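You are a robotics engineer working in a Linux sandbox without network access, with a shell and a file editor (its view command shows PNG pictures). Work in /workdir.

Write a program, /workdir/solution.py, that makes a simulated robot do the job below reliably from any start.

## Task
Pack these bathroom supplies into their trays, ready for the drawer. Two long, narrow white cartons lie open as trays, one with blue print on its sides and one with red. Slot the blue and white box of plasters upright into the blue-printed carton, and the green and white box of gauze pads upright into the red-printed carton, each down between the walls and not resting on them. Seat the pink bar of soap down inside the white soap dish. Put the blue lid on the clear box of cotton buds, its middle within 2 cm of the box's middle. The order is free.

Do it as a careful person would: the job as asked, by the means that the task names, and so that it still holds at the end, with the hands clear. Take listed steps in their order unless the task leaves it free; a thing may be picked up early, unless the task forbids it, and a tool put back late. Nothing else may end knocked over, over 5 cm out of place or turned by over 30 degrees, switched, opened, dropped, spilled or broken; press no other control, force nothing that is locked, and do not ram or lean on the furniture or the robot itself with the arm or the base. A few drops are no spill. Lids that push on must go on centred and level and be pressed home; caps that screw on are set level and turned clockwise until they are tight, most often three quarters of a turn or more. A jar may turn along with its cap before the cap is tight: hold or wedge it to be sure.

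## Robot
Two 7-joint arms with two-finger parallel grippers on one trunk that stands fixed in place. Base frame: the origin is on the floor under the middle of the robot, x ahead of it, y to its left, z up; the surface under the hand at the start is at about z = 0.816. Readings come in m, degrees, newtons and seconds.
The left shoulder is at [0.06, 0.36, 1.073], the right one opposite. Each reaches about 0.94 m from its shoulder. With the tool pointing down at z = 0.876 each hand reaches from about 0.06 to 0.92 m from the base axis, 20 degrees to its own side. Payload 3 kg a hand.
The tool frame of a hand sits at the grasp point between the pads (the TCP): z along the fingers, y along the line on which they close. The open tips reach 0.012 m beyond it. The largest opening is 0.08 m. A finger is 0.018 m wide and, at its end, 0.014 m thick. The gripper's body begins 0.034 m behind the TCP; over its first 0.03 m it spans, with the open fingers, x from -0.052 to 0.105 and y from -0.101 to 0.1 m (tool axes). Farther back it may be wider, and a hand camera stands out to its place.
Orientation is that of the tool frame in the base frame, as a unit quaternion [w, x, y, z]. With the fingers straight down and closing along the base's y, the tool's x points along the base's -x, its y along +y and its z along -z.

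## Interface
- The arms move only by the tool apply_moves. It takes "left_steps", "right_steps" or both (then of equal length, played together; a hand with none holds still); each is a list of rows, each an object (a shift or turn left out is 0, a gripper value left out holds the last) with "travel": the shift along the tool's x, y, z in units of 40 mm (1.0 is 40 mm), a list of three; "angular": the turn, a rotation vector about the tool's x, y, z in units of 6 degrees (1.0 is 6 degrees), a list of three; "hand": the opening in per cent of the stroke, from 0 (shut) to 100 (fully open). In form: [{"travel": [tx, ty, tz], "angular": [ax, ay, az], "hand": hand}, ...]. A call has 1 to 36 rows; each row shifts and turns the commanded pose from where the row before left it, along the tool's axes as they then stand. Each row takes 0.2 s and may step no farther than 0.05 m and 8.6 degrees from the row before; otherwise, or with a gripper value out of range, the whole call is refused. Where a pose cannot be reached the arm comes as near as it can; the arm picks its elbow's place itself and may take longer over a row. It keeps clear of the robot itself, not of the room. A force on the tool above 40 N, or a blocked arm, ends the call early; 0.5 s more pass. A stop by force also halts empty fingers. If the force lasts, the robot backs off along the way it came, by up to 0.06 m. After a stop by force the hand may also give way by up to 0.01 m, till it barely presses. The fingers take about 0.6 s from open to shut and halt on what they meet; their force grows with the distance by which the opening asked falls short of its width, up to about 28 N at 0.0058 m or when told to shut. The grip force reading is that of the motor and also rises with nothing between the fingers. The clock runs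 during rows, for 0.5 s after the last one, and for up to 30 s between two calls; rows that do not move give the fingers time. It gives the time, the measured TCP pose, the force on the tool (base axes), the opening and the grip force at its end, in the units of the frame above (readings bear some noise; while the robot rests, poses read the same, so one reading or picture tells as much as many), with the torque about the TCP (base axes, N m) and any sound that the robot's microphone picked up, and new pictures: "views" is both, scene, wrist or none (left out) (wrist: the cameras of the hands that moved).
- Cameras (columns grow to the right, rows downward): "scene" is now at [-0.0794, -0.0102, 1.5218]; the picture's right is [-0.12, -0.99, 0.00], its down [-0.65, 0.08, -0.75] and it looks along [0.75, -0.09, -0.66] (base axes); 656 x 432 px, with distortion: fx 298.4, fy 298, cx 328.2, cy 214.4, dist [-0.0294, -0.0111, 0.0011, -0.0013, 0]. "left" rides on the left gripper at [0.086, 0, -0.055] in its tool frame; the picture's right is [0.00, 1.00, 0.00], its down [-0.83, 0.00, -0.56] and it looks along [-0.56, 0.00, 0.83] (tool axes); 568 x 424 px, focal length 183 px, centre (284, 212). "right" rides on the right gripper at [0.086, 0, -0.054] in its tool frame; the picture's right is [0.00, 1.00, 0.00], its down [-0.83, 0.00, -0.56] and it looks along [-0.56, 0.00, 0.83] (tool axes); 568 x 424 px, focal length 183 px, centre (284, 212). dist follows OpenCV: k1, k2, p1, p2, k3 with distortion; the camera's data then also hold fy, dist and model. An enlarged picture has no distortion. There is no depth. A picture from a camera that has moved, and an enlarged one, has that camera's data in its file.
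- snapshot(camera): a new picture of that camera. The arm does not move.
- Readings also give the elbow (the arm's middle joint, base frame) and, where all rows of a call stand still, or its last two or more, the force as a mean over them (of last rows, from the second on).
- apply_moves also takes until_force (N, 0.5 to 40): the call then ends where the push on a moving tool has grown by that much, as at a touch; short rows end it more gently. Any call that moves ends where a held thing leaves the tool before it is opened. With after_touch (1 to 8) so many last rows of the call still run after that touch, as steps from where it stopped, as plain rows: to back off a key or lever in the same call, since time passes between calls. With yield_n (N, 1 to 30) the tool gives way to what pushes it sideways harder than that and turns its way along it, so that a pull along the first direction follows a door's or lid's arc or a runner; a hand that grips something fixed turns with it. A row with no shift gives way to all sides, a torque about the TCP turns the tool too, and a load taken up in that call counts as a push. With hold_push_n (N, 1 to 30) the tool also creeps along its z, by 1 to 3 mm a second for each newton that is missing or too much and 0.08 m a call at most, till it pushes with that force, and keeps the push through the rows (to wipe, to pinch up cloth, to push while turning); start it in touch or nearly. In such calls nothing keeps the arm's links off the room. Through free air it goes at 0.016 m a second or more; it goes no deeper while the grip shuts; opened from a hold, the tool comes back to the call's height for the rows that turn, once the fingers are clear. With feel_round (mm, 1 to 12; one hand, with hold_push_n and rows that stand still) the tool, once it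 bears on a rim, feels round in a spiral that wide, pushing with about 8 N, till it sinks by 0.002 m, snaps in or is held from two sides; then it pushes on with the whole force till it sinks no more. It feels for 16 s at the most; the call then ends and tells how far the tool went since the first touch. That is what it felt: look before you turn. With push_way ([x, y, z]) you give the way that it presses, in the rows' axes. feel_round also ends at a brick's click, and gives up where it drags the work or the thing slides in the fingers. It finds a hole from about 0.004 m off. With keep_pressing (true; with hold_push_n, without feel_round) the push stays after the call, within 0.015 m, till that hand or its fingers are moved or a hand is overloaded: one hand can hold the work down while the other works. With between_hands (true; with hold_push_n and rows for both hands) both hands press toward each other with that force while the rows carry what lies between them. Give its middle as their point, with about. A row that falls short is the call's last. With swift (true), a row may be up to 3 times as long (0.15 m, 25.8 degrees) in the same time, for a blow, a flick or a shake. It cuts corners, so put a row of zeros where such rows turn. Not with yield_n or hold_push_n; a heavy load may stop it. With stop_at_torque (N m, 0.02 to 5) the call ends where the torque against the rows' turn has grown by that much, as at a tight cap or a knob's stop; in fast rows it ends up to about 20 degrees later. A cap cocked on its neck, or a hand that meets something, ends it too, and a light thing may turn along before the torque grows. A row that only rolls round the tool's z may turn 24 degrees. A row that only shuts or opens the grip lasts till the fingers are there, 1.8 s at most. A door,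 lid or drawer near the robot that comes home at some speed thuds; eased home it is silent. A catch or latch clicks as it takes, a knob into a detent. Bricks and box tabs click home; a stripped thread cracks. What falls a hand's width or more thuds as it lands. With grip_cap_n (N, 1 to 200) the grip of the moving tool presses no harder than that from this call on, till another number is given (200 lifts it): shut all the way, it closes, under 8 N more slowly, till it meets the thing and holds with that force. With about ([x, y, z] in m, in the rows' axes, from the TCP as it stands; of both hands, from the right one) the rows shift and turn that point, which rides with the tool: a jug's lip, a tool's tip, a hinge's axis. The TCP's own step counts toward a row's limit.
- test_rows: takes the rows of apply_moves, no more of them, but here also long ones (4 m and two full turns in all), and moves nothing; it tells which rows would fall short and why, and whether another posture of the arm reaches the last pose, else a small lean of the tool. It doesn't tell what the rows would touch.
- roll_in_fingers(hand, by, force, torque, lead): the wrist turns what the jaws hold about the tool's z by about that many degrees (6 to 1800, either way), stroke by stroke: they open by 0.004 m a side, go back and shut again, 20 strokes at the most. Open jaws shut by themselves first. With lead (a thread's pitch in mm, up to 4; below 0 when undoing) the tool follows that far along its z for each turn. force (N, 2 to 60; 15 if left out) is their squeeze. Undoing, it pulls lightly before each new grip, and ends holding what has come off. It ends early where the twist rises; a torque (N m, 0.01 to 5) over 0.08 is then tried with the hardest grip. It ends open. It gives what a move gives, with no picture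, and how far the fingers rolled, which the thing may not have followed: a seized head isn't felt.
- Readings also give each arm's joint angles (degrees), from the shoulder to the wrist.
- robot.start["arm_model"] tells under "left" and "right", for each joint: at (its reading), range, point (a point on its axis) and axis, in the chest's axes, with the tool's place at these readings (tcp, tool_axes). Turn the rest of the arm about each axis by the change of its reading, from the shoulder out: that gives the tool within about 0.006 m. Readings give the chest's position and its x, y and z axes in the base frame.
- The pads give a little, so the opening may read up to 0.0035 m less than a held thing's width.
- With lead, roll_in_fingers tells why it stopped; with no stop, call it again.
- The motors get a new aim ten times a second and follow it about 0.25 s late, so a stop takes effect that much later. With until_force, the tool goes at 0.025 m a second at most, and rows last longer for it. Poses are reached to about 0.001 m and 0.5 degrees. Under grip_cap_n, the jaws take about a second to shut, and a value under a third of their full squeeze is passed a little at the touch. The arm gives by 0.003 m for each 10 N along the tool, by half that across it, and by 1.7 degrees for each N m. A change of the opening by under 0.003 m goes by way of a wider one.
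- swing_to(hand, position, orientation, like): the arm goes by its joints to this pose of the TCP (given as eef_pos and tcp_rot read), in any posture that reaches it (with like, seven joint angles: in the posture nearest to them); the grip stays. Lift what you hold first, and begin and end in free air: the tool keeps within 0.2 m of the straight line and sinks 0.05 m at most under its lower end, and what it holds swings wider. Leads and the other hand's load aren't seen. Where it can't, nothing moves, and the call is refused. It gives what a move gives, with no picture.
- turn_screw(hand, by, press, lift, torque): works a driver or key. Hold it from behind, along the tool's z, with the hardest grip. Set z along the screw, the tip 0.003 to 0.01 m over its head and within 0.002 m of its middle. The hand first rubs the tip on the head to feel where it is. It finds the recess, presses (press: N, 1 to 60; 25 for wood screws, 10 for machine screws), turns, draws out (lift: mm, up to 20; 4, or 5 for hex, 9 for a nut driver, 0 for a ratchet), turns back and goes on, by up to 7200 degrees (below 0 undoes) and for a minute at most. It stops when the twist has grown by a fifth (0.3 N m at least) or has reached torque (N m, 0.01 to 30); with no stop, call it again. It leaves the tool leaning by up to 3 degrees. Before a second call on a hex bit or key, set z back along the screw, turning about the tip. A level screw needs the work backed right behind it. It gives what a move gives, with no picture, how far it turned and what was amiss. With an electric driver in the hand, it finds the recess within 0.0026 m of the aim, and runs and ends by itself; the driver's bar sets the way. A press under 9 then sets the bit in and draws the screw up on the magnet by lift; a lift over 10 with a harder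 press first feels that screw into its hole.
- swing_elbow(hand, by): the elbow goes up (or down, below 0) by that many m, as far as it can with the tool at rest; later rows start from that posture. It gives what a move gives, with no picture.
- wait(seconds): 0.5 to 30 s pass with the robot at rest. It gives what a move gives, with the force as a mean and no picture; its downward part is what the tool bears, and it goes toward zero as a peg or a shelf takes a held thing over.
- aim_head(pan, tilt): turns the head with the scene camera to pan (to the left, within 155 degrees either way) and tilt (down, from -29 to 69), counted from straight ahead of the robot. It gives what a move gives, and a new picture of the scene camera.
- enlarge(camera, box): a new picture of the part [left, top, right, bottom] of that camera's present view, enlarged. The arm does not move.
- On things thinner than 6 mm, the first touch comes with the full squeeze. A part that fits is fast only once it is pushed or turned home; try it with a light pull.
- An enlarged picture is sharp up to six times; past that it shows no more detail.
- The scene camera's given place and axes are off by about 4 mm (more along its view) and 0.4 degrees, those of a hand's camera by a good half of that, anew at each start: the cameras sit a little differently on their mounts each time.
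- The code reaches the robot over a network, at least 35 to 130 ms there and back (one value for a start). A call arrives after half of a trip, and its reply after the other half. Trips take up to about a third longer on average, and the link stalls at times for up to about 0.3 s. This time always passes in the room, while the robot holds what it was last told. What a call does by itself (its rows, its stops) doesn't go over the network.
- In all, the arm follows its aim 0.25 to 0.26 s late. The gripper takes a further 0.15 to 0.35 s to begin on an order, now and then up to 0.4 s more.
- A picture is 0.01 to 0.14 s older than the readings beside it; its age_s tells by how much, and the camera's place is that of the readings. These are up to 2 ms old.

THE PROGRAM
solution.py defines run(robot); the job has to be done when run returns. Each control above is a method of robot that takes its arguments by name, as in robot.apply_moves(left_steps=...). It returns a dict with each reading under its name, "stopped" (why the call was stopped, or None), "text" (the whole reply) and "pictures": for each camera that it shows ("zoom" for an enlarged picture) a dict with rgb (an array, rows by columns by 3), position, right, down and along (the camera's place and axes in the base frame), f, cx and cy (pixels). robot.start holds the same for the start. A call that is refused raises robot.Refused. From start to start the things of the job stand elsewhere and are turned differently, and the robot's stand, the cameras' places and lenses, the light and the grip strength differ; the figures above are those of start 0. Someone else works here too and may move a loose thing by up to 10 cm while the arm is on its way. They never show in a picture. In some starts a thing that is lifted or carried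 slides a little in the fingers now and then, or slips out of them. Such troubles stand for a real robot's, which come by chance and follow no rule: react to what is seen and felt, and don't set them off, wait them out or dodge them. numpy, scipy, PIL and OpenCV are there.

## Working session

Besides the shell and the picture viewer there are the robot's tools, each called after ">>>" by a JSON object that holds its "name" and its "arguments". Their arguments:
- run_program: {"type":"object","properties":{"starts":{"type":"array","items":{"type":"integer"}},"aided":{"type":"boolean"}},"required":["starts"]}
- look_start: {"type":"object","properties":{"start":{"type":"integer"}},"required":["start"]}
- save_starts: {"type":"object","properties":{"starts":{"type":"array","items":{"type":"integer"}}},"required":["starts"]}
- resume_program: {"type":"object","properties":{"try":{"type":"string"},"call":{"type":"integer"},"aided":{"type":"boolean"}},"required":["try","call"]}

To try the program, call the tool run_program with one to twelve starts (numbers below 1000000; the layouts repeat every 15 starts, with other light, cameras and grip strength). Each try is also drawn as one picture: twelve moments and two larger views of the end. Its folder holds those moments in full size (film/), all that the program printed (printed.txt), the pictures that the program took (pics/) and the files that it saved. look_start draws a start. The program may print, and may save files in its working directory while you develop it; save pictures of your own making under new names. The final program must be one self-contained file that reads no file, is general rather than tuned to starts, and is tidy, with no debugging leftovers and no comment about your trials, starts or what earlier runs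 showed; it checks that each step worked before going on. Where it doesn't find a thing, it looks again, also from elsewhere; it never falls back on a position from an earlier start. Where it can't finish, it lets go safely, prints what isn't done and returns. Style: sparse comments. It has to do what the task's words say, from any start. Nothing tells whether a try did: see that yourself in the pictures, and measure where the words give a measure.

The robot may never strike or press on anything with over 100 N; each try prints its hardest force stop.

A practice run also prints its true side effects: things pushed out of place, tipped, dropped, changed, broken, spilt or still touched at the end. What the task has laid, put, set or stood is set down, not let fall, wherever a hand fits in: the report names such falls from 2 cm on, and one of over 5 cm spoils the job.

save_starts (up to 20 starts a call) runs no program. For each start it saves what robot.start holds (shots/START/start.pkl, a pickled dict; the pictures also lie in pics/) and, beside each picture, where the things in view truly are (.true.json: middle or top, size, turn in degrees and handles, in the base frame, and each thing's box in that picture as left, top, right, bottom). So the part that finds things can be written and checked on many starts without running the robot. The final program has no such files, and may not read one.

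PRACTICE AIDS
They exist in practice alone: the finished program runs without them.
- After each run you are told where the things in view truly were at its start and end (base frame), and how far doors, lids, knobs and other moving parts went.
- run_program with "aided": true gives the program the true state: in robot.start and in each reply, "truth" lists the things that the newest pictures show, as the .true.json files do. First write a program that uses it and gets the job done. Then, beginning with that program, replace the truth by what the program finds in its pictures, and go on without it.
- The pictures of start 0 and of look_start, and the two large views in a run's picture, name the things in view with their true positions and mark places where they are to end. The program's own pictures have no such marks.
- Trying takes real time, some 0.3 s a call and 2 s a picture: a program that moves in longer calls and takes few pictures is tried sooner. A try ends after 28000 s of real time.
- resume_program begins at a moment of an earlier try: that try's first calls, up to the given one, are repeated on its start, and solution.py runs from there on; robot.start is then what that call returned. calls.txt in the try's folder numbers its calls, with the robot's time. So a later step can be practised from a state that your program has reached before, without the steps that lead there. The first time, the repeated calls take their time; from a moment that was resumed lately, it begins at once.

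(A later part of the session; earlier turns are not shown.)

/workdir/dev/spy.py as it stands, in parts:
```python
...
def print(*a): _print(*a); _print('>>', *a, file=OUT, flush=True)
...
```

>>> {"name": "run_program", "arguments": {"starts": [1005,2011,3017,4023,5029,6035,7041,8047,9053,10059,11065,12072]}}

```text
start 1005: the program ran to its end; ended at 397 s after 208 calls; force stops 0; side effects: none; picture: runs/040_start1005/film.png
truly, at the start (base frame, m): box of plasters middle [0.396, 0.207, 0.868], turned 69.0 degrees; toothpaste box top [0.47, 0.08, 0.819], turned -90.0 degrees; box of gauze pads middle [0.378, 0.081, 0.868], turned -14.0 degrees; toothpaste box top [0.47, -0.2, 0.819], turned -90.0 degrees; bar of soap middle [0.676, -0.086, 0.831], turned -107.0 degrees; soap dish top [0.824, -0.117, 0.826], turned -63.0 degrees; cotton bud box lid middle [0.325, -0.273, 0.822], turned -90.0 degrees; cotton bud box middle [0.36, -0.08, 0.829], turned -90.0 degrees; electric toothbrush middle [0.75, -0.23, 0.923], turned -90.0 degrees; hairbrush middle [0.596, -0.36, 0.836], turned -96.0 degrees; toothbrush middle [0.65, 0.16, 0.824], turned -86.0 degrees; tumbler middle [0.78, 0.23, 0.862], turned -90.0 degrees; toothpaste box middle [0.47, -0.2, 0.835], turned -90.0 degrees; toothbrush middle [0.58, 0.15, 0.824], turned -95.0 degrees; comb middle [0.59, -0.1, 0.818], turned -83.0 degrees; toothbrush pot middle [0.82, 0.1, 0.866], turned -90.0 degrees
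truly, at the end (base frame, m): box of plasters middle [0.471, 0.082, 0.871], turned 90.0 degrees; toothpaste box top [0.47, 0.08, 0.819], turned -90.0 degrees; box of gauze pads middle [0.468, -0.199, 0.871], turned -90.0 degrees; toothpaste box top [0.47, -0.2, 0.819], turned -90.0 degrees; bar of soap middle [0.822, -0.118, 0.84], turned -62.0 degrees; soap dish top [0.824, -0.117, 0.826], turned -63.0 degrees; cotton bud box lid middle [0.364, -0.077, 0.84], turned -90.0 degrees; cotton bud box middle [0.363, -0.077, 0.829], turned -90.0 degrees
truly, parts that move: hair dryer switch slides from 0 (shut) to 16 (open) mm: 0 at the start, 0 to 0 on the way, 0 at the end; top supply drawer slides from 0 (shut) to 400 (open) mm: 0 at the start, 0 to 0 on the way, 0 at the end; toothbrush button slides from 0 (shut) to 2 (open) mm: -0 at the start, -0 to -0 on the way, -0 at the end
soap -> dish: done
lid -> bud box: done
gauze -> red carton: done
plasters -> blue carton: done

start 2011: the program ran to its end; ended at 374 s after 205 calls; force stops 0; side effects: none; picture: runs/040_start2011/film.png
truly, at the start (base frame, m): box of plasters middle [0.423, 0.169, 0.868], turned 42.0 degrees; toothpaste box top [0.52, -0.02, 0.819], turned -90.0 degrees; box of gauze pads middle [0.428, -0.017, 0.868], turned 146.0 degrees; toothpaste box top [0.52, -0.3, 0.819], turned -90.0 degrees; bar of soap middle [0.754, -0.221, 0.831], turned 160.0 degrees; soap dish top [0.891, -0.189, 0.826], turned 4.0 degrees; cotton bud box lid middle [0.408, -0.505, 0.822], turned -90.0 degrees; cotton bud box middle [0.431, -0.167, 0.829], turned -69.0 degrees; toothpaste box middle [0.52, -0.3, 0.835], turned -90.0 degrees; hairbrush middle [0.646, -0.46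, 0.836], turned -96.0 degrees; toothbrush button middle [0.785, -0.33, 0.906], slid to -0.0 (shut 0.0, open 0.002); electric toothbrush middle [0.8, -0.33, 0.923], turned -90.0 degrees; toothbrush middle [0.7, 0.06, 0.824], turned -86.0 degrees; toothbrush middle [0.63, 0.05, 0.824], turned -95.0 degrees; tumbler middle [0.83, 0.13, 0.862], turned -90.0 degrees; comb middle [0.64, -0.2, 0.818], turned -83.0 degrees
truly, at the end (base frame, m): box of plasters middle [0.521, -0.019, 0.871], turned 90.0 degrees; toothpaste box top [0.52, -0.02, 0.819], turned -90.0 degrees; box of gauze pads middle [0.52, -0.29, 0.871], turned 90.0 degrees; toothpaste box top [0.52, -0.3, 0.819], turned -90.0 degrees; bar of soap middle [0.893, -0.19, 0.84], turned -174.0 degrees; soap dish top [0.891, -0.189, 0.826], turned 4.0 degrees; cotton bud box lid middle [0.429, -0.167, 0.84], turned -69.0 degrees; cotton bud box middle [0.43, -0.167, 0.829], turned -69.0 degrees
truly, parts that move: toothbrush button slides from 0 (shut) to 2 (open) mm: -0 at the start, -0 to -0 on the way, -0 at the end; top supply drawer slides from 0 (shut) to 400 (open) mm: 0 at the start, 0 to 0 on the way, 0 at the end
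soap -> dish: done
lid -> bud box: done
gauze -> red carton: done
plasters -> blue carton: done

start 3017: the program ran to its end; ended at 415 s after 223 calls; force stops 0; side effects: none; picture: runs/040_start3017/film.png
truly, at the start (base frame, m): box of plasters middle [0.373, 0.126, 0.868], turned -129.0 degrees; toothpaste box top [0.462, -0.039, 0.819], turned 102.0 degrees; box of gauze pads middle [0.345, -0.013, 0.868], turned -160.0 degrees; toothpaste box top [0.47, -0.3, 0.819], turned -90.0 degrees; bar of soap middle [0.68, -0.24, 0.831], turned 78.0 degrees; soap dish top [0.848, -0.206, 0.826], turned 146.0 degrees; cotton bud box lid middle [0.451, -0.461, 0.822], turned -90.0 degrees; cotton bud box middle [0.36, -0.18, 0.829], turned -90.0 degrees; toothpaste box middle [0.47, -0.3, 0.835], turned -90.0 degrees; cotton bud middle [0.383, -0.18, 0.822], turned -90.0 degrees; cotton bud middle [0.371, -0.182, 0.822], turned -90.0 degrees; cotton bud middle [0.377, -0.179, 0.822], turned -90.0 degrees; hairbrush middle [0.596, -0.46, 0.836], turned -96.0 degrees; cotton bud middle [0.364, -0.18, 0.822], turned -90.0 degrees; cotton bud middle [0.358, -0.179, 0.822], turned -90.0 degrees; cotton bud middle [0.351, -0.182, 0.822], turned -90.0 degrees
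truly, at the end (base frame, m): box of plasters middle [0.461, -0.038, 0.871], turned -77.0 degrees; toothpaste box top [0.462, -0.039, 0.819], turned 102.0 degrees; box of gauze pads middle [0.469, -0.297, 0.871], turned -89.0 degrees; toothpaste box top [0.47, -0.3, 0.819], turned -90.0 degrees; bar of soap middle [0.848, -0.204, 0.84], turned 147.0 degrees; soap dish top [0.848, -0.206, 0.826], turned 146.0 degrees; cotton bud box lid middle [0.354, -0.177, 0.84], turned 90.0 degrees; cotton bud box middle [0.355, -0.177, 0.829], turned -90.0 degrees; hairbrush middle [0.596, -0.46, 0.836], turned -96.0 degrees
truly, parts that move: hair dryer switch slides from 0 (shut) to 16 (open) mm: 0 at the start, 0 to 0 on the way, 0 at the end; top supply drawer slides from 0 (shut) to 400 (open) mm: 0 at the start, 0 to 0 on the way, 0 at the end; toothbrush button slides from 0 (shut) to 2 (open) mm: -0 at the start, -0 to -0 on the way, -0 at the end
The soap: it is not where it was.
soap -> dish: done
lid -> bud box: done
gauze -> red carton: done
plasters -> blue carton: done

start 4023: the program ran to its end; ended at 400 s after 206 calls; force stops 0; side effects: none; picture: runs/040_start4023/film.png
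truly, at the start (base frame, m): box of plasters middle [0.43, 0.152, 0.868], turned -167.0 degrees; toothpaste box top [0.52, 0.03, 0.819], turned -90.0 degrees; box of gauze pads middle [0.4, 0.05, 0.868], turned -90.0 degrees; toothpaste box top [0.52, -0.25, 0.819], turned -90.0 degrees; bar of soap middle [0.729, -0.119, 0.831], turned 119.0 degrees; soap dish top [0.882, -0.078, 0.826], turned -103.0 degrees; cotton bud box lid middle [0.539, -0.405, 0.822], turned -90.0 degrees; cotton bud box middle [0.399, -0.134, 0.829], turned 4.0 degrees; toothpaste box middle [0.52, -0.25, 0.835], turned -90.0 degrees; cotton bud middle [0.399, -0.155, 0.822], turned 4.0 degrees; cotton bud middle [0.4, -0.149, 0.822], turned 4.0 degrees; cotton bud middle [0.401, -0.142, 0.822], turned 4.0 degrees; cotton bud middle [0.398, -0.136, 0.822], turned 4.0 degrees; cotton bud middle [0.399, -0.13, 0.822], turned 4.0 degrees; toothbrush middle [0.7, 0.11, 0.824], turned -86.0 degrees; cotton bud middle [0.4, -0.123, 0.822], turned 4.0 degrees
truly, at the end (base frame, m): box of plasters middle [0.52, 0.033, 0.871], turned 90.0 degrees; toothpaste box top [0.52, 0.03, 0.819], turned -90.0 degrees; box of gauze pads middle [0.519, -0.249, 0.871], turned -90.0 degrees; toothpaste box top [0.52, -0.25, 0.819], turned -90.0 degrees; bar of soap middle [0.877, -0.074, 0.84], turned -102.0 degrees; soap dish top [0.882, -0.078, 0.826], turned -103.0 degrees; cotton bud box lid middle [0.397, -0.136, 0.84], turned 4.0 degrees; cotton bud box middle [0.398, -0.136, 0.829], turned 4.0 degrees
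truly, parts that move: toothbrush button slides from 0 (shut) to 2 (open) mm: -0 at the start, -0 to -0 on the way, -0 at the end; top supply drawer slides from 0 (shut) to 400 (open) mm: 0 at the start, 0 to 0 on the way, 0 at the end; hair dryer switch slides from 0 (shut) to 16 (open) mm: 0 at the start, 0 to 0 on the way, 0 at the end
soap -> dish: done
lid -> bud box: done
gauze -> red carton: done
plasters -> blue carton: done

start 5029: the program ran to its end; ended at 392 s after 207 calls; force stops 0; side effects: none; picture: runs/040_start5029/film.png
truly, at the start (base frame, m): box of plasters middle [0.375, 0.229, 0.868], turned -18.0 degrees; toothpaste box top [0.47, 0.08, 0.819], turned -90.0 degrees; box of gauze pads middle [0.35, 0.1, 0.868], turned -90.0 degrees; toothpaste box top [0.47, -0.2, 0.819], turned -90.0 degrees; bar of soap middle [0.719, 0.085, 0.831], turned 80.0 degrees; soap dish top [0.827, -0.123, 0.826], turned 126.0 degrees; cotton bud box lid middle [0.353, -0.194, 0.822], turned -90.0 degrees; cotton bud box middle [0.377, -0.067, 0.829], turned 45.0 degrees; toothbrush button middle [0.735, -0.23, 0.906], slid to -0.0 (shut 0.0, open 0.002); electric toothbrush middle [0.75, -0.23, 0.923], turned -90.0 degrees; comb middle [0.59, -0.1, 0.818], turned -83.0 degrees; toothpaste box middle [0.47, -0.2, 0.835], turned -90.0 degrees; toothbrush middle [0.58, 0.15, 0.824], turned -95.0 degrees; hairbrush middle [0.596, -0.36, 0.836], turned -96.0 degrees; toothbrush middle [0.65, 0.16, 0.824], turned -86.0 degrees; soap dish middle [0.827, -0.123, 0.828], turned 126.0 degrees
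truly, at the end (base frame, m): box of plasters middle [0.47, 0.079, 0.871], turned -90.0 degrees; toothpaste box top [0.47, 0.08, 0.819], turned -90.0 degrees; box of gauze pads middle [0.469, -0.198, 0.871], turned -90.0 degrees; toothpaste box top [0.47, -0.2, 0.819], turned -90.0 degrees; bar of soap middle [0.826, -0.119, 0.84], turned -54.0 degrees; soap dish top [0.827, -0.123, 0.826], turned 126.0 degrees; cotton bud box lid middle [0.374, -0.071, 0.84], turned -135.0 degrees; cotton bud box middle [0.375, -0.07, 0.829], turned 46.0 degrees
truly, parts that move: toothbrush button slides from 0 (shut) to 2 (open) mm: -0 at the start, -0 to -0 on the way, -0 at the end; hair dryer switch slides from 0 (shut) to 16 (open) mm: 0 at the start, 0 to 0 on the way, 0 at the end; top supply drawer slides from 0 (shut) to 400 (open) mm: 0 at the start, 0 to 0 on the way, 0 at the end
soap -> dish: done
lid -> bud box: done
gauze -> red carton: done
plasters -> blue carton: done

start 6035: the program ran to its end; ended at 427 s after 219 calls; force stops 0; side effects: none; picture: runs/040_start6035/film.png
truly, at the start (base frame, m): box of plasters middle [0.384, 0.158, 0.868], turned -155.0 degrees; toothpaste box top [0.47, 0.03, 0.819], turned -90.0 degrees; box of gauze pads middle [0.347, 0.066, 0.868], turned 128.0 degrees; toothpaste box top [0.47, -0.25, 0.819], turned -90.0 degrees; bar of soap middle [0.697, -0.191, 0.831], turned -86.0 degrees; soap dish top [0.824, -0.159, 0.826], turned -172.0 degrees; cotton bud box lid middle [0.464, -0.489, 0.822], turned -90.0 degrees; cotton bud box middle [0.35, -0.113, 0.829], turned -14.0 degrees; toothbrush button middle [0.735, -0.28, 0.906], slid to -0.0 (shut 0.0, open 0.002); electric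 toothbrush middle [0.75, -0.28, 0.923], turned -90.0 degrees; hairbrush middle [0.596, -0.41, 0.836], turned -96.0 degrees; toothpaste box middle [0.47, -0.25, 0.835], turned -90.0 degrees; comb middle [0.59, -0.15, 0.818], turned -83.0 degrees; toothbrush charger middle [0.85, -0.38, 0.833], turned -90.0 degrees; toothpaste box middle [0.47, 0.03, 0.835], turned -90.0 degrees; soap dish middle [0.824, -0.159, 0.828], turned -172.0 degrees
truly, at the end (base frame, m): box of plasters middle [0.471, 0.03, 0.871], turned -90.0 degrees; toothpaste box top [0.47, 0.03, 0.819], turned -90.0 degrees; box of gauze pads middle [0.469, -0.25, 0.871], turned 91.0 degrees; toothpaste box top [0.47, -0.25, 0.819], turned -90.0 degrees; bar of soap middle [0.823, -0.157, 0.84], turned 8.0 degrees; soap dish top [0.824, -0.159, 0.826], turned -172.0 degrees; cotton bud box lid middle [0.344, -0.112, 0.84], turned -14.0 degrees; cotton bud box middle [0.346, -0.113, 0.829], turned -14.0 degrees
truly, parts that move: toothbrush button slides from 0 (shut) to 2 (open) mm: -0 at the start, -0 to -0 on the way, -0 at the end; hair dryer switch slides from 0 (shut) to 16 (open) mm: 0 at the start, 0 to 0 on the way, 0 at the end; top supply drawer slides from 0 (shut) to 400 (open) mm: 0 at the start, 0 to 0 on the way, 0 at the end
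The lid: it is not where it was.
soap -> dish: done
lid -> bud box: done
gauze -> red carton: done
plasters -> blue carton: done

start 7041: the program ran to its end; ended at 384 s after 206 calls; force stops 0; side effects: none; picture: runs/040_start7041/film.png
truly, at the start (base frame, m): box of plasters middle [0.393, 0.258, 0.868], turned -170.0 degrees; toothpaste box top [0.457, 0.131, 0.819], turned -78.0 degrees; box of gauze pads middle [0.35, 0.15, 0.868], turned -90.0 degrees; toothpaste box top [0.47, -0.15, 0.819], turned -90.0 degrees; bar of soap middle [0.708, 0.015, 0.831], turned 9.0 degrees; soap dish top [0.866, -0.1, 0.826], turned 97.0 degrees; cotton bud box lid middle [0.318, -0.231, 0.822], turned -90.0 degrees; cotton bud box middle [0.369, -0.046, 0.829], turned 68.0 degrees; electric toothbrush middle [0.75, -0.18, 0.923], turned -90.0 degrees; toothpaste box middle [0.47, -0.15, 0.835], turned -90.0 degrees; comb middle [0.59, -0.05, 0.818], turned -83.0 degrees; toothpaste box middle [0.457, 0.131, 0.835], turned -78.0 degrees; toothbrush middle [0.58, 0.2, 0.824], turned -95.0 degrees; hairbrush middle [0.596, -0.31, 0.836], turned -96.0 degrees; toothbrush middle [0.65, 0.21, 0.824], turned -86.0 degrees; cotton bud middle [0.388, -0.055, 0.822], turned 68.0 degrees
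truly, at the end (base frame, m): box of plasters middle [0.458, 0.132, 0.871], turned 102.0 degrees; toothpaste box top [0.457, 0.131, 0.819], turned -78.0 degrees; box of gauze pads middle [0.47, -0.15, 0.871], turned -90.0 degrees; toothpaste box top [0.47, -0.15, 0.819], turned -90.0 degrees; bar of soap middle [0.865, -0.097, 0.84], turned -82.0 degrees; soap dish top [0.866, -0.1, 0.826], turned 97.0 degrees; cotton bud box lid middle [0.37, -0.048, 0.84], turned -112.0 degrees; cotton bud box middle [0.369, -0.047, 0.829], turned 69.0 degrees; small plastic bowl middle [0.625, -0.665, 0.852], turned -90.0 degrees
truly, parts that move: hair dryer switch slides from 0 (shut) to 16 (open) mm: 0 at the start, 0 to 0 on the way, 0 at the end; top supply drawer slides from 0 (shut) to 400 (open) mm: 0 at the start, 0 to 0 on the way, 0 at the end; toothbrush button slides from 0 (shut) to 2 (open) mm: -0 at the start, -0 to -0 on the way, -0 at the end
soap -> dish: done
lid -> bud box: done
gauze -> red carton: done
plasters -> blue carton: done

start 8047: the program ran to its end; ended at 401 s after 206 calls; force stops 0; side effects: none; picture: runs/040_start8047/film.png
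truly, at the start (base frame, m): box of plasters middle [0.434, 0.234, 0.868], turned 137.0 degrees; toothpaste box top [0.516, 0.091, 0.819], turned -56.0 degrees; box of gauze pads middle [0.389, 0.083, 0.868], turned 9.0 degrees; toothpaste box top [0.52, -0.2, 0.819], turned -90.0 degrees; bar of soap middle [0.725, -0.159, 0.831], turned -77.0 degrees; soap dish top [0.892, -0.126, 0.826], turned 66.0 degrees; cotton bud box lid middle [0.499, -0.397, 0.822], turned -90.0 degrees; cotton bud box middle [0.41, -0.08, 0.829], turned -90.0 degrees; hairbrush middle [0.646, -0.36, 0.836], turned -96.0 degrees; toothpaste box middle [0.52, -0.2, 0.835], turned -90.0 degrees; electric toothbrush middle [0.8, -0.23, 0.923], turned -90.0 degrees; toothbrush middle [0.63, 0.15, 0.824], turned -95.0 degrees; comb middle [0.64, -0.1, 0.818], turned -83.0 degrees; toothpaste box middle [0.516, 0.091, 0.835], turned -56.0 degrees; cotton bud middle [0.433, -0.08, 0.822], turned -90.0 degrees; cotton bud middle [0.427, -0.079, 0.822], turned -90.0 degrees
truly, at the end (base frame, m): box of plasters middle [0.516, 0.093, 0.871], turned 123.0 degrees; toothpaste box top [0.516, 0.091, 0.819], turned -56.0 degrees; box of gauze pads middle [0.52, -0.2, 0.871], turned 91.0 degrees; toothpaste box top [0.52, -0.2, 0.819], turned -90.0 degrees; bar of soap middle [0.894, -0.117, 0.84], turned -117.0 degrees; soap dish top [0.892, -0.126, 0.826], turned 66.0 degrees; cotton bud box lid middle [0.408, -0.083, 0.84], turned -90.0 degrees; cotton bud box middle [0.409, -0.082, 0.829], turned -90.0 degrees
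truly, parts that move: hair dryer switch slides from 0 (shut) to 16 (open) mm: 0 at the start, 0 to 0 on the way, 0 at the end; top supply drawer slides from 0 (shut) to 400 (open) mm: 0 at the start, 0 to 0 on the way, 0 at the end; toothbrush button slides from 0 (shut) to 2 (open) mm: -0 at the start, -0 to -0 on the way, -0 at the end
soap -> dish: done
lid -> bud box: done
gauze -> red carton: done
plasters -> blue carton: done

start 9053: the program ran to its end; ended at 407 s after 211 calls; force stops 0; side effects: none; picture: runs/040_start9053/film.png
truly, at the start (base frame, m): box of plasters middle [0.407, 0.23, 0.868], turned -79.0 degrees; toothpaste box top [0.475, 0.087, 0.819], turned 95.0 degrees; box of gauze pads middle [0.373, 0.109, 0.868], turned -44.0 degrees; toothpaste box top [0.455, -0.211, 0.819], turned -75.0 degrees; bar of soap middle [0.714, -0.139, 0.831], turned -25.0 degrees; soap dish top [0.844, -0.018, 0.826], turned -84.0 degrees; cotton bud box lid middle [0.398, -0.42, 0.822], turned -90.0 degrees; cotton bud box middle [0.36, -0.08, 0.829], turned -90.0 degrees; toothbrush button middle [0.735, -0.23, 0.906], slid to -0.0 (shut 0.0, open 0.002); electric toothbrush middle [0.75, -0.23, 0.923], turned -90.0 degrees; hairbrush middle [0.596, -0.36, 0.836], turned -96.0 degrees; toothbrush middle [0.58, 0.15, 0.824], turned -95.0 degrees; toothpaste box middle [0.455, -0.211, 0.835], turned -75.0 degrees; toothbrush middle [0.65, 0.16, 0.824], turned -86.0 degrees; comb middle [0.59, -0.1, 0.818], turned -83.0 degrees; toothpaste box middle [0.475, 0.087, 0.835], turned 95.0 degrees
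truly, at the end (base frame, m): box of plasters middle [0.475, 0.087, 0.871], turned -85.0 degrees; toothpaste box top [0.475, 0.087, 0.819], turned 95.0 degrees; box of gauze pads middle [0.453, -0.211, 0.871], turned -75.0 degrees; toothpaste box top [0.455, -0.211, 0.819], turned -75.0 degrees; bar of soap middle [0.842, -0.027, 0.84], turned 98.0 degrees; soap dish top [0.844, -0.018, 0.826], turned -84.0 degrees; cotton bud box lid middle [0.359, -0.084, 0.84], turned -90.0 degrees; cotton bud box middle [0.358, -0.085, 0.829], turned -90.0 degrees
truly, parts that move: toothbrush button slides from 0 (shut) to 2 (open) mm: -0 at the start, -0 to -0 on the way, -0 at the end; hair dryer switch slides from 0 (shut) to 16 (open) mm: 0 at the start, 0 to 0 on the way, 0 at the end; top supply drawer slides from 0 (shut) to 400 (open) mm: 0 at the start, 0 to 0 on the way, 0 at the end
soap -> dish: done
lid -> bud box: done
gauze -> red carton: done
plasters -> blue carton: done

start 10059: the program ran to its end; ended at 430 s after 225 calls; force stops 0; side effects: none; picture: runs/040_start10059/film.png
truly, at the start (base frame, m): box of plasters middle [0.391, 0.255, 0.868], turned 157.0 degrees; toothpaste box top [0.47, 0.13, 0.819], turned -90.0 degrees; box of gauze pads middle [0.372, 0.157, 0.868], turned -113.0 degrees; toothpaste box top [0.47, -0.15, 0.819], turned -90.0 degrees; bar of soap middle [0.702, 0.022, 0.831], turned -171.0 degrees; soap dish top [0.86, -0.099, 0.826], turned 0.0 degrees; cotton bud box lid middle [0.316, -0.232, 0.822], turned -90.0 degrees; cotton bud box middle [0.351, -0.04, 0.829], turned -88.0 degrees; toothpaste box middle [0.47, 0.13, 0.835], turned -90.0 degrees; electric toothbrush middle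 [0.75, -0.18, 0.923], turned -90.0 degrees; toothbrush middle [0.58, 0.2, 0.824], turned -95.0 degrees; toothpaste box middle [0.47, -0.15, 0.835], turned -90.0 degrees; comb middle [0.59, -0.05, 0.818], turned -83.0 degrees; toothbrush middle [0.65, 0.21, 0.824], turned -86.0 degrees; hairbrush middle [0.596, -0.31, 0.836], turned -96.0 degrees; cotton bud middle [0.374, -0.039, 0.822], turned -88.0 degrees
truly, at the end (base frame, m): box of plasters middle [0.47, 0.131, 0.871], turned 89.0 degrees; toothpaste box top [0.47, 0.13, 0.819], turned -90.0 degrees; box of gauze pads middle [0.469, -0.145, 0.871], turned -90.0 degrees; toothpaste box top [0.47, -0.15, 0.819], turned -90.0 degrees; bar of soap middle [0.872, -0.098, 0.84], turned 12.0 degrees; soap dish top [0.86, -0.099, 0.826], turned 0.0 degrees; cotton bud box lid middle [0.356, -0.042, 0.84], turned -88.0 degrees; cotton bud box middle [0.356, -0.043, 0.829], turned -88.0 degrees; small plastic bowl middle [0.625, -0.665, 0.852], turned -90.0 degrees
truly, parts that move: hair dryer switch slides from 0 (shut) to 16 (open) mm: 0 at the start, 0 to 0 on the way, 0 at the end; top supply drawer slides from 0 (shut) to 400 (open) mm: 0 at the start, 0 to 0 on the way, 0 at the end; toothbrush button slides from 0 (shut) to 2 (open) mm: -0 at the start, -0 to -0 on the way, -0 at the end
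The soap: it is not where it was.
soap -> dish: done
lid -> bud box: done
gauze -> red carton: done
plasters -> blue carton: done

start 11065: the program ran to its end; ended at 382 s after 209 calls; force stops 0; side effects: none; picture: runs/040_start11065/film.png
truly, at the start (base frame, m): box of plasters middle [0.324, 0.204, 0.868], turned 94.0 degrees; toothpaste box top [0.42, 0.03, 0.819], turned -90.0 degrees; box of gauze pads middle [0.309, 0.064, 0.868], turned 119.0 degrees; toothpaste box top [0.42, -0.25, 0.819], turned -90.0 degrees; bar of soap middle [0.646, -0.146, 0.831], turned -7.0 degrees; soap dish top [0.775, -0.265, 0.826], turned 87.0 degrees; cotton bud box lid middle [0.318, -0.535, 0.822], turned -90.0 degrees; cotton bud box middle [0.31, -0.13, 0.829], turned -90.0 degrees; toothbrush button middle [0.685, -0.28, 0.906], slid to -0.0 (shut 0.0, open 0.002); toothbrush middle [0.53, 0.1, 0.824], turned -95.0 degrees; toothpaste box middle [0.42, -0.25, 0.835], turned -90.0 degrees; electric toothbrush middle [0.7, -0.28, 0.923], turned -90.0 degrees; hairbrush middle [0.546, -0.41, 0.836], turned -96.0 degrees; toothbrush middle [0.6, 0.11, 0.824], turned -86.0 degrees; toothpaste box middle [0.42, 0.03, 0.835], turned -90.0 degrees; comb middle [0.54, -0.15, 0.818], turned -83.0 degrees
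truly, at the end (base frame, m): box of plasters middle [0.421, 0.03, 0.871], turned 90.0 degrees; toothpaste box top [0.42, 0.03, 0.819], turned -90.0 degrees; box of gauze pads middle [0.42, -0.249, 0.871], turned 91.0 degrees; toothpaste box top [0.42, -0.25, 0.819], turned -90.0 degrees; bar of soap middle [0.772, -0.265, 0.84], turned -90.0 degrees; soap dish top [0.771, -0.265, 0.826], turned 86.0 degrees; cotton bud box lid middle [0.316, -0.13, 0.84], turned -90.0 degrees; cotton bud box middle [0.314, -0.131, 0.829], turned -90.0 degrees; hairbrush middle [0.546, -0.41, 0.836], turned -96.0 degrees; small plastic bowl middle [0.575, -0.765, 0.852], turned -90.0 degrees
truly, parts that move: toothbrush button slides from 0 (shut) to 2 (open) mm: -0 at the start, -0 to -0 on the way, -0 at the end; hair dryer switch slides from 0 (shut) to 16 (open) mm: 0 at the start, 0 to 0 on the way, 0 at the end; top supply drawer slides from 0 (shut) to 400 (open) mm: 0 at the start, 0 to 0 on the way, 0 at the end
soap -> dish: done
lid -> bud box: done
gauze -> red carton: done
plasters -> blue carton: done

start 12072: the program ran to its end; ended at 391 s after 205 calls; force stops 0; side effects: none; picture: runs/040_start12072/film.png
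truly, at the start (base frame, m): box of plasters middle [0.328, 0.178, 0.868], turned -176.0 degrees; toothpaste box top [0.42, -0.02, 0.819], turned -90.0 degrees; box of gauze pads middle [0.307, -0.013, 0.868], turned -60.0 degrees; toothpaste box top [0.422, -0.284, 0.819], turned -97.0 degrees; bar of soap middle [0.833, -0.114, 0.831], turned 75.0 degrees; soap dish top [0.821, -0.281, 0.826], turned 160.0 degrees; cotton bud box lid middle [0.343, -0.486, 0.822], turned -90.0 degrees; cotton bud box middle [0.321, -0.161, 0.829], turned -168.0 degrees; toothpaste box middle [0.42, -0.02, 0.835], turned -90.0 degrees; toothbrush middle [0.53, 0.05, 0.824], turned -95.0 degrees; hairbrush middle [0.546, -0.46, 0.836], turned -96.0 degrees; toothbrush button middle [0.685, -0.33, 0.906], slid to -0.0 (shut 0.0, open 0.002); toothbrush middle [0.6, 0.06, 0.824], turned -86.0 degrees; toothpaste box middle [0.422, -0.284, 0.835], turned -97.0 degrees; cotton bud middle [0.318, -0.14, 0.822], turned -168.0 degrees; cotton bud middle [0.318, -0.146, 0.822], turned -168.0 degrees
truly, at the end (base frame, m): box of plasters middle [0.421, -0.016, 0.871], turned -90.0 degrees; toothpaste box top [0.42, -0.02, 0.819], turned -90.0 degrees; box of gauze pads middle [0.423, -0.279, 0.871], turned -97.0 degrees; toothpaste box top [0.422, -0.284, 0.819], turned -97.0 degrees; bar of soap middle [0.821, -0.278, 0.84], turned -21.0 degrees; soap dish top [0.821, -0.281, 0.826], turned 160.0 degrees; cotton bud box lid middle [0.318, -0.16, 0.84], turned -169.0 degrees; cotton bud box middle [0.319, -0.16, 0.829], turned -168.0 degrees; hairbrush middle [0.546, -0.46, 0.836], turned -96.0 degrees
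truly, parts that move: toothbrush button slides from 0 (shut) to 2 (open) mm: -0 at the start, -0 to -0 on the way, -0 at the end; hair dryer switch slides from 0 (shut) to 16 (open) mm: 0 at the start, 0 to 0 on the way, 0 at the end; top supply drawer slides from 0 (shut) to 400 (open) mm: 0 at the start, 0 to 0 on the way, 0 at the end
soap -> dish: done
lid -> bud box: done
gauze -> red carton: done
plasters -> blue carton: done
```

```bash
cd /workdir && wc -l solution.py && md5sum solution.py && ls runs | tail -15 && python3 -c "import ast;ast.parse(open('solution.py').read());print('ok')" && grep -n "open(\|truth\|imwrite\|pickle\|\.save(" solution.py | head -20
```

```text
1707 solution.py
f06c389d125e8744139200a898ae2690  solution.py
039_start24
039_start26
039_start28
040_start1005
040_start10059
040_start11065
040_start12072
040_start2011
040_start3017
040_start4023
040_start5029
040_start6035
040_start7041
040_start8047
040_start9053
ok
```

View /workdir/runs/040_start10059/film.png

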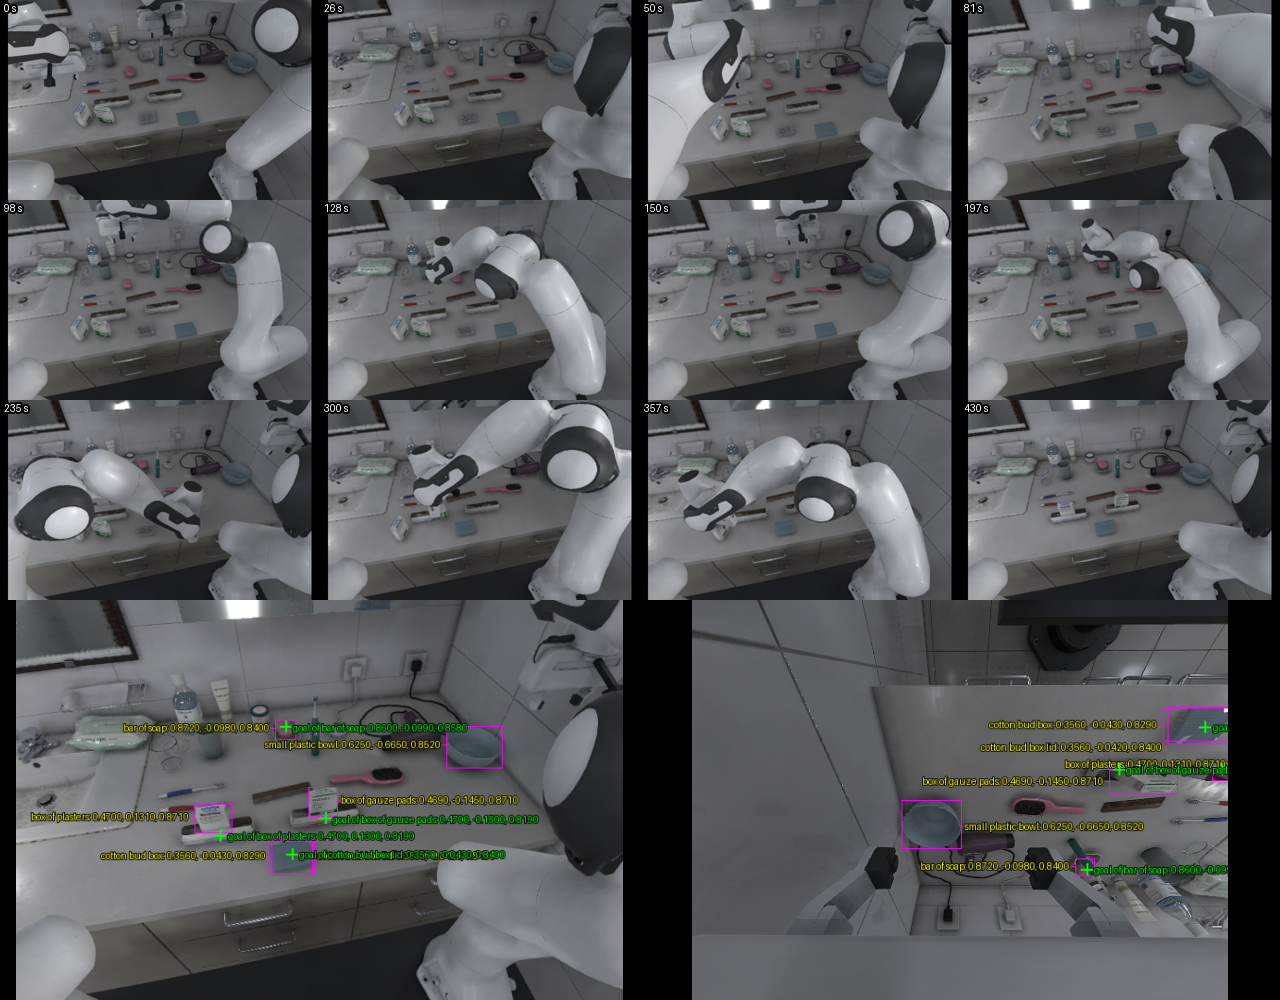

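View /workdir/runs/040_start8047/film.png

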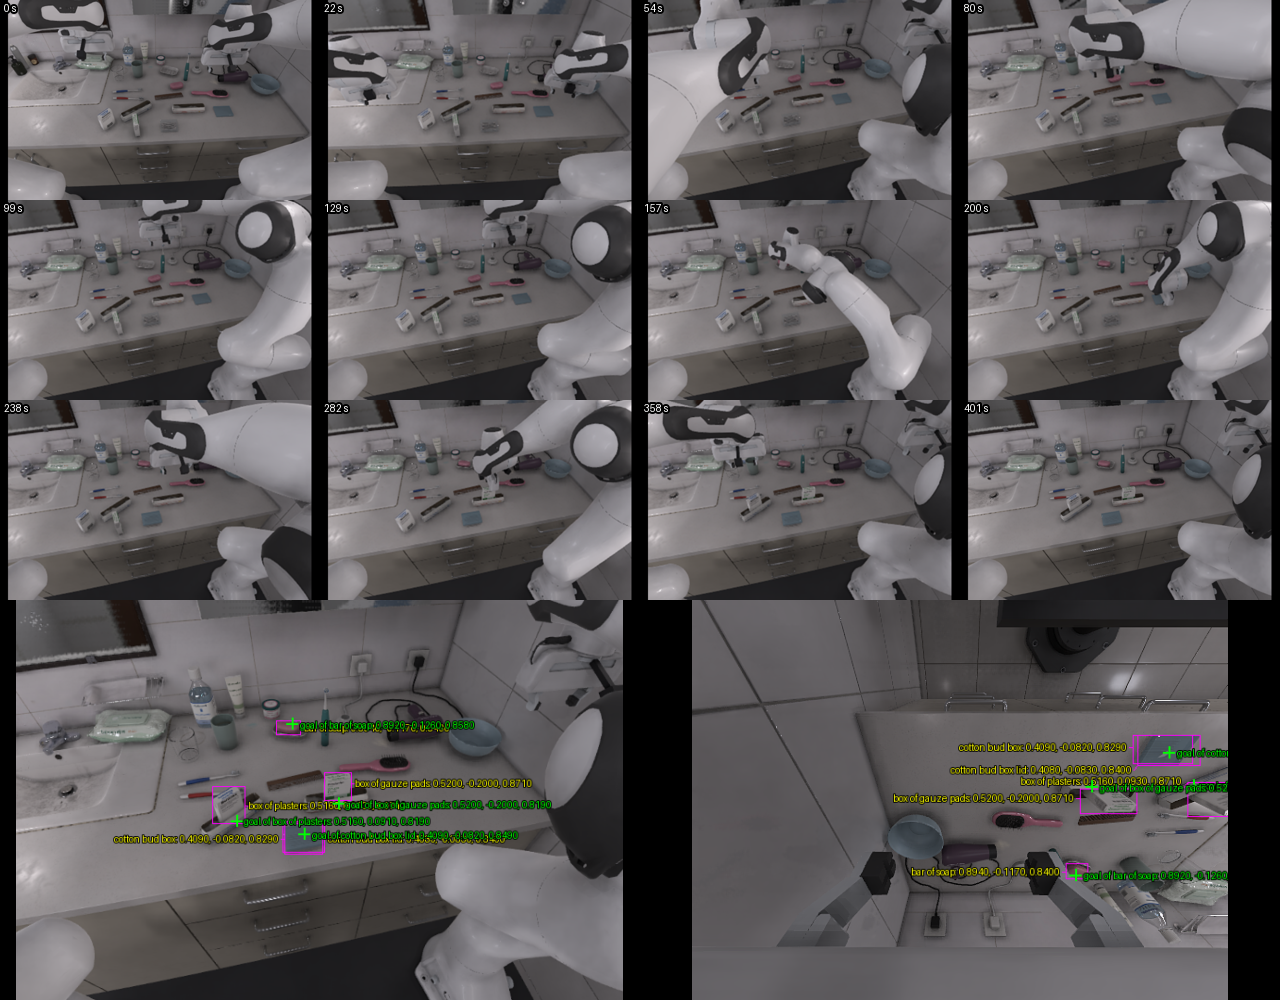

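>>> {"name": "run_program", "arguments": {"starts": [13061,14068,15014], "aided": false}}

```text
start 13061: the program ran to its end; ended at 384 s after 206 calls; force stops 0; side effects: none; picture: runs/041_start13061/film.png
truly, at the start (base frame, m): box of plasters middle [0.398, 0.185, 0.868], turned -130.0 degrees; toothpaste box top [0.47, 0.03, 0.819], turned -90.0 degrees; box of gauze pads middle [0.374, 0.064, 0.868], turned 152.0 degrees; toothpaste box top [0.47, -0.25, 0.819], turned -90.0 degrees; bar of soap middle [0.689, -0.179, 0.831], turned -63.0 degrees; soap dish top [0.851, -0.144, 0.826], turned 69.0 degrees; cotton bud box lid middle [0.326, -0.347, 0.822], turned -90.0 degrees; cotton bud box middle [0.38, -0.116, 0.829], turned -126.0 degrees; toothbrush middle [0.65, 0.11, 0.824], turned -86.0 degrees; toothbrush middle [0.58, 0.1, 0.824], turned -95.0 degrees; hairbrush middle [0.596, -0.41, 0.836], turned -96.0 degrees; tumbler middle [0.78, 0.18, 0.862], turned -90.0 degrees; toothpaste box middle [0.47, -0.25, 0.835], turned -90.0 degrees; electric toothbrush middle [0.75, -0.28, 0.923], turned -90.0 degrees; toothbrush pot middle [0.82, 0.05, 0.866], turned -90.0 degrees; lid middle [0.97, 0.12, 1.017], turned -100.0 degrees
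truly, at the end (base frame, m): box of plasters middle [0.47, 0.031, 0.871], turned -90.0 degrees; toothpaste box top [0.47, 0.03, 0.819], turned -90.0 degrees; box of gauze pads middle [0.468, -0.248, 0.871], turned 90.0 degrees; toothpaste box top [0.47, -0.25, 0.819], turned -90.0 degrees; bar of soap middle [0.846, -0.145, 0.84], turned 69.0 degrees; soap dish top [0.851, -0.144, 0.826], turned 69.0 degrees; cotton bud box lid middle [0.384, -0.113, 0.84], turned -126.0 degrees; cotton bud box middle [0.384, -0.114, 0.829], turned -126.0 degrees
truly, parts that move: hair dryer switch slides from 0 (shut) to 16 (open) mm: 0 at the start, 0 to 0 on the way, 0 at the end; top supply drawer slides from 0 (shut) to 400 (open) mm: 0 at the start, 0 to 0 on the way, 0 at the end; toothbrush button slides from 0 (shut) to 2 (open) mm: -0 at the start, -0 to -0 on the way, -0 at the end
soap -> dish: done
lid -> bud box: done
gauze -> red carton: done
plasters -> blue carton: done

start 14068: the program ran to its end; ended at 417 s after 229 calls; force stops 0; side effects: none; picture: runs/041_start14068/film.png
truly, at the start (base frame, m): box of plasters middle [0.392, 0.146, 0.868], turned 100.0 degrees; toothpaste box top [0.467, -0.038, 0.819], turned 51.0 degrees; box of gauze pads middle [0.35, 0.0, 0.868], turned -90.0 degrees; toothpaste box top [0.456, -0.284, 0.819], turned 107.0 degrees; bar of soap middle [0.672, -0.279, 0.831], turned -78.0 degrees; soap dish top [0.842, -0.195, 0.826], turned -37.0 degrees; cotton bud box lid middle [0.36, -0.568, 0.822], turned -90.0 degrees; cotton bud box middle [0.36, -0.18, 0.829], turned -90.0 degrees; hairbrush middle [0.596, -0.46, 0.836], turned -96.0 degrees; toothpaste box middle [0.467, -0.038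, 0.835], turned 51.0 degrees; toothpaste box middle [0.456, -0.284, 0.835], turned 107.0 degrees; electric toothbrush middle [0.75, -0.33, 0.923], turned -90.0 degrees; cotton bud middle [0.339, -0.179, 0.822], turned -90.0 degrees; cotton bud middle [0.358, -0.179, 0.822], turned -90.0 degrees; cotton bud middle [0.345, -0.18, 0.822], turned -90.0 degrees; cotton bud middle [0.364, -0.18, 0.822], turned -90.0 degrees
truly, at the end (base frame, m): box of plasters middle [0.448, -0.06, 0.871], turned 51.0 degrees; toothpaste box top [0.467, -0.038, 0.819], turned 51.0 degrees; box of gauze pads middle [0.457, -0.283, 0.871], turned -73.0 degrees; toothpaste box top [0.456, -0.284, 0.819], turned 107.0 degrees; bar of soap middle [0.838, -0.193, 0.84], turned -35.0 degrees; soap dish top [0.842, -0.195, 0.826], turned -36.0 degrees; cotton bud box lid middle [0.364, -0.175, 0.84], turned 90.0 degrees; cotton bud box middle [0.363, -0.176, 0.829], turned -90.0 degrees; hairbrush middle [0.596, -0.46, 0.836], turned -96.0 degrees
truly, parts that move: hair dryer switch slides from 0 (shut) to 16 (open) mm: 0 at the start, 0 to 0 on the way, 0 at the end; top supply drawer slides from 0 (shut) to 400 (open) mm: 0 at the start, 0 to 0 on the way, 0 at the end; toothbrush button slides from 0 (shut) to 2 (open) mm: -0 at the start, -0 to -0 on the way, -0 at the end; wipes pack lid turns from 0 (shut) to 125 (open) degrees: -0 at the start, -0 to -0 on the way, -0 at the end
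soap -> dish: done
lid -> bud box: done
gauze -> red carton: done
plasters -> blue carton: done

start 15014: the program ran to its end; ended at 376 s after 205 calls; force stops 0; side effects: none; picture: runs/041_start15014/film.png
truly, at the start (base frame, m): box of plasters middle [0.455, 0.115, 0.868], turned -68.0 degrees; toothpaste box top [0.52, -0.02, 0.819], turned -90.0 degrees; box of gauze pads middle [0.431, -0.014, 0.868], turned 28.0 degrees; toothpaste box top [0.52, -0.3, 0.819], turned -90.0 degrees; bar of soap middle [0.728, -0.229, 0.831], turned 122.0 degrees; soap dish top [0.89, -0.142, 0.826], turned -148.0 degrees; cotton bud box lid middle [0.444, -0.548, 0.822], turned -90.0 degrees; cotton bud box middle [0.425, -0.172, 0.829], turned 64.0 degrees; toothbrush middle [0.63, 0.05, 0.824], turned -95.0 degrees; toothpaste box middle [0.52, -0.3, 0.835], turned -90.0 degrees; hairbrush middle [0.646, -0.46, 0.836], turned -96.0 degrees; toothbrush middle [0.7, 0.06, 0.824], turned -86.0 degrees; toothpaste box middle [0.52, -0.02, 0.835], turned -90.0 degrees; tumbler middle [0.83, 0.13, 0.862], turned -90.0 degrees; toothbrush button middle [0.785, -0.33, 0.906], slid to -0.0 (shut 0.0, open 0.002); electric toothbrush middle [0.8, -0.33, 0.923], turned -90.0 degrees
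truly, at the end (base frame, m): box of plasters middle [0.519, -0.018, 0.871], turned -90.0 degrees; toothpaste box top [0.52, -0.02, 0.819], turned -90.0 degrees; box of gauze pads middle [0.519, -0.296, 0.871], turned 90.0 degrees; toothpaste box top [0.52, -0.3, 0.819], turned -90.0 degrees; bar of soap middle [0.893, -0.142, 0.84], turned -147.0 degrees; soap dish top [0.89, -0.142, 0.826], turned -148.0 degrees; cotton bud box lid middle [0.418, -0.172, 0.84], turned -116.0 degrees; cotton bud box middle [0.42, -0.172, 0.829], turned 64.0 degrees
truly, parts that move: toothbrush button slides from 0 (shut) to 2 (open) mm: -0 at the start, -0 to -0 on the way, -0 at the end; top supply drawer slides from 0 (shut) to 400 (open) mm: 0 at the start, 0 to 0 on the way, 0 at the end
soap -> dish: done
lid -> bud box: done
gauze -> red carton: done
plasters -> blue carton: done
```

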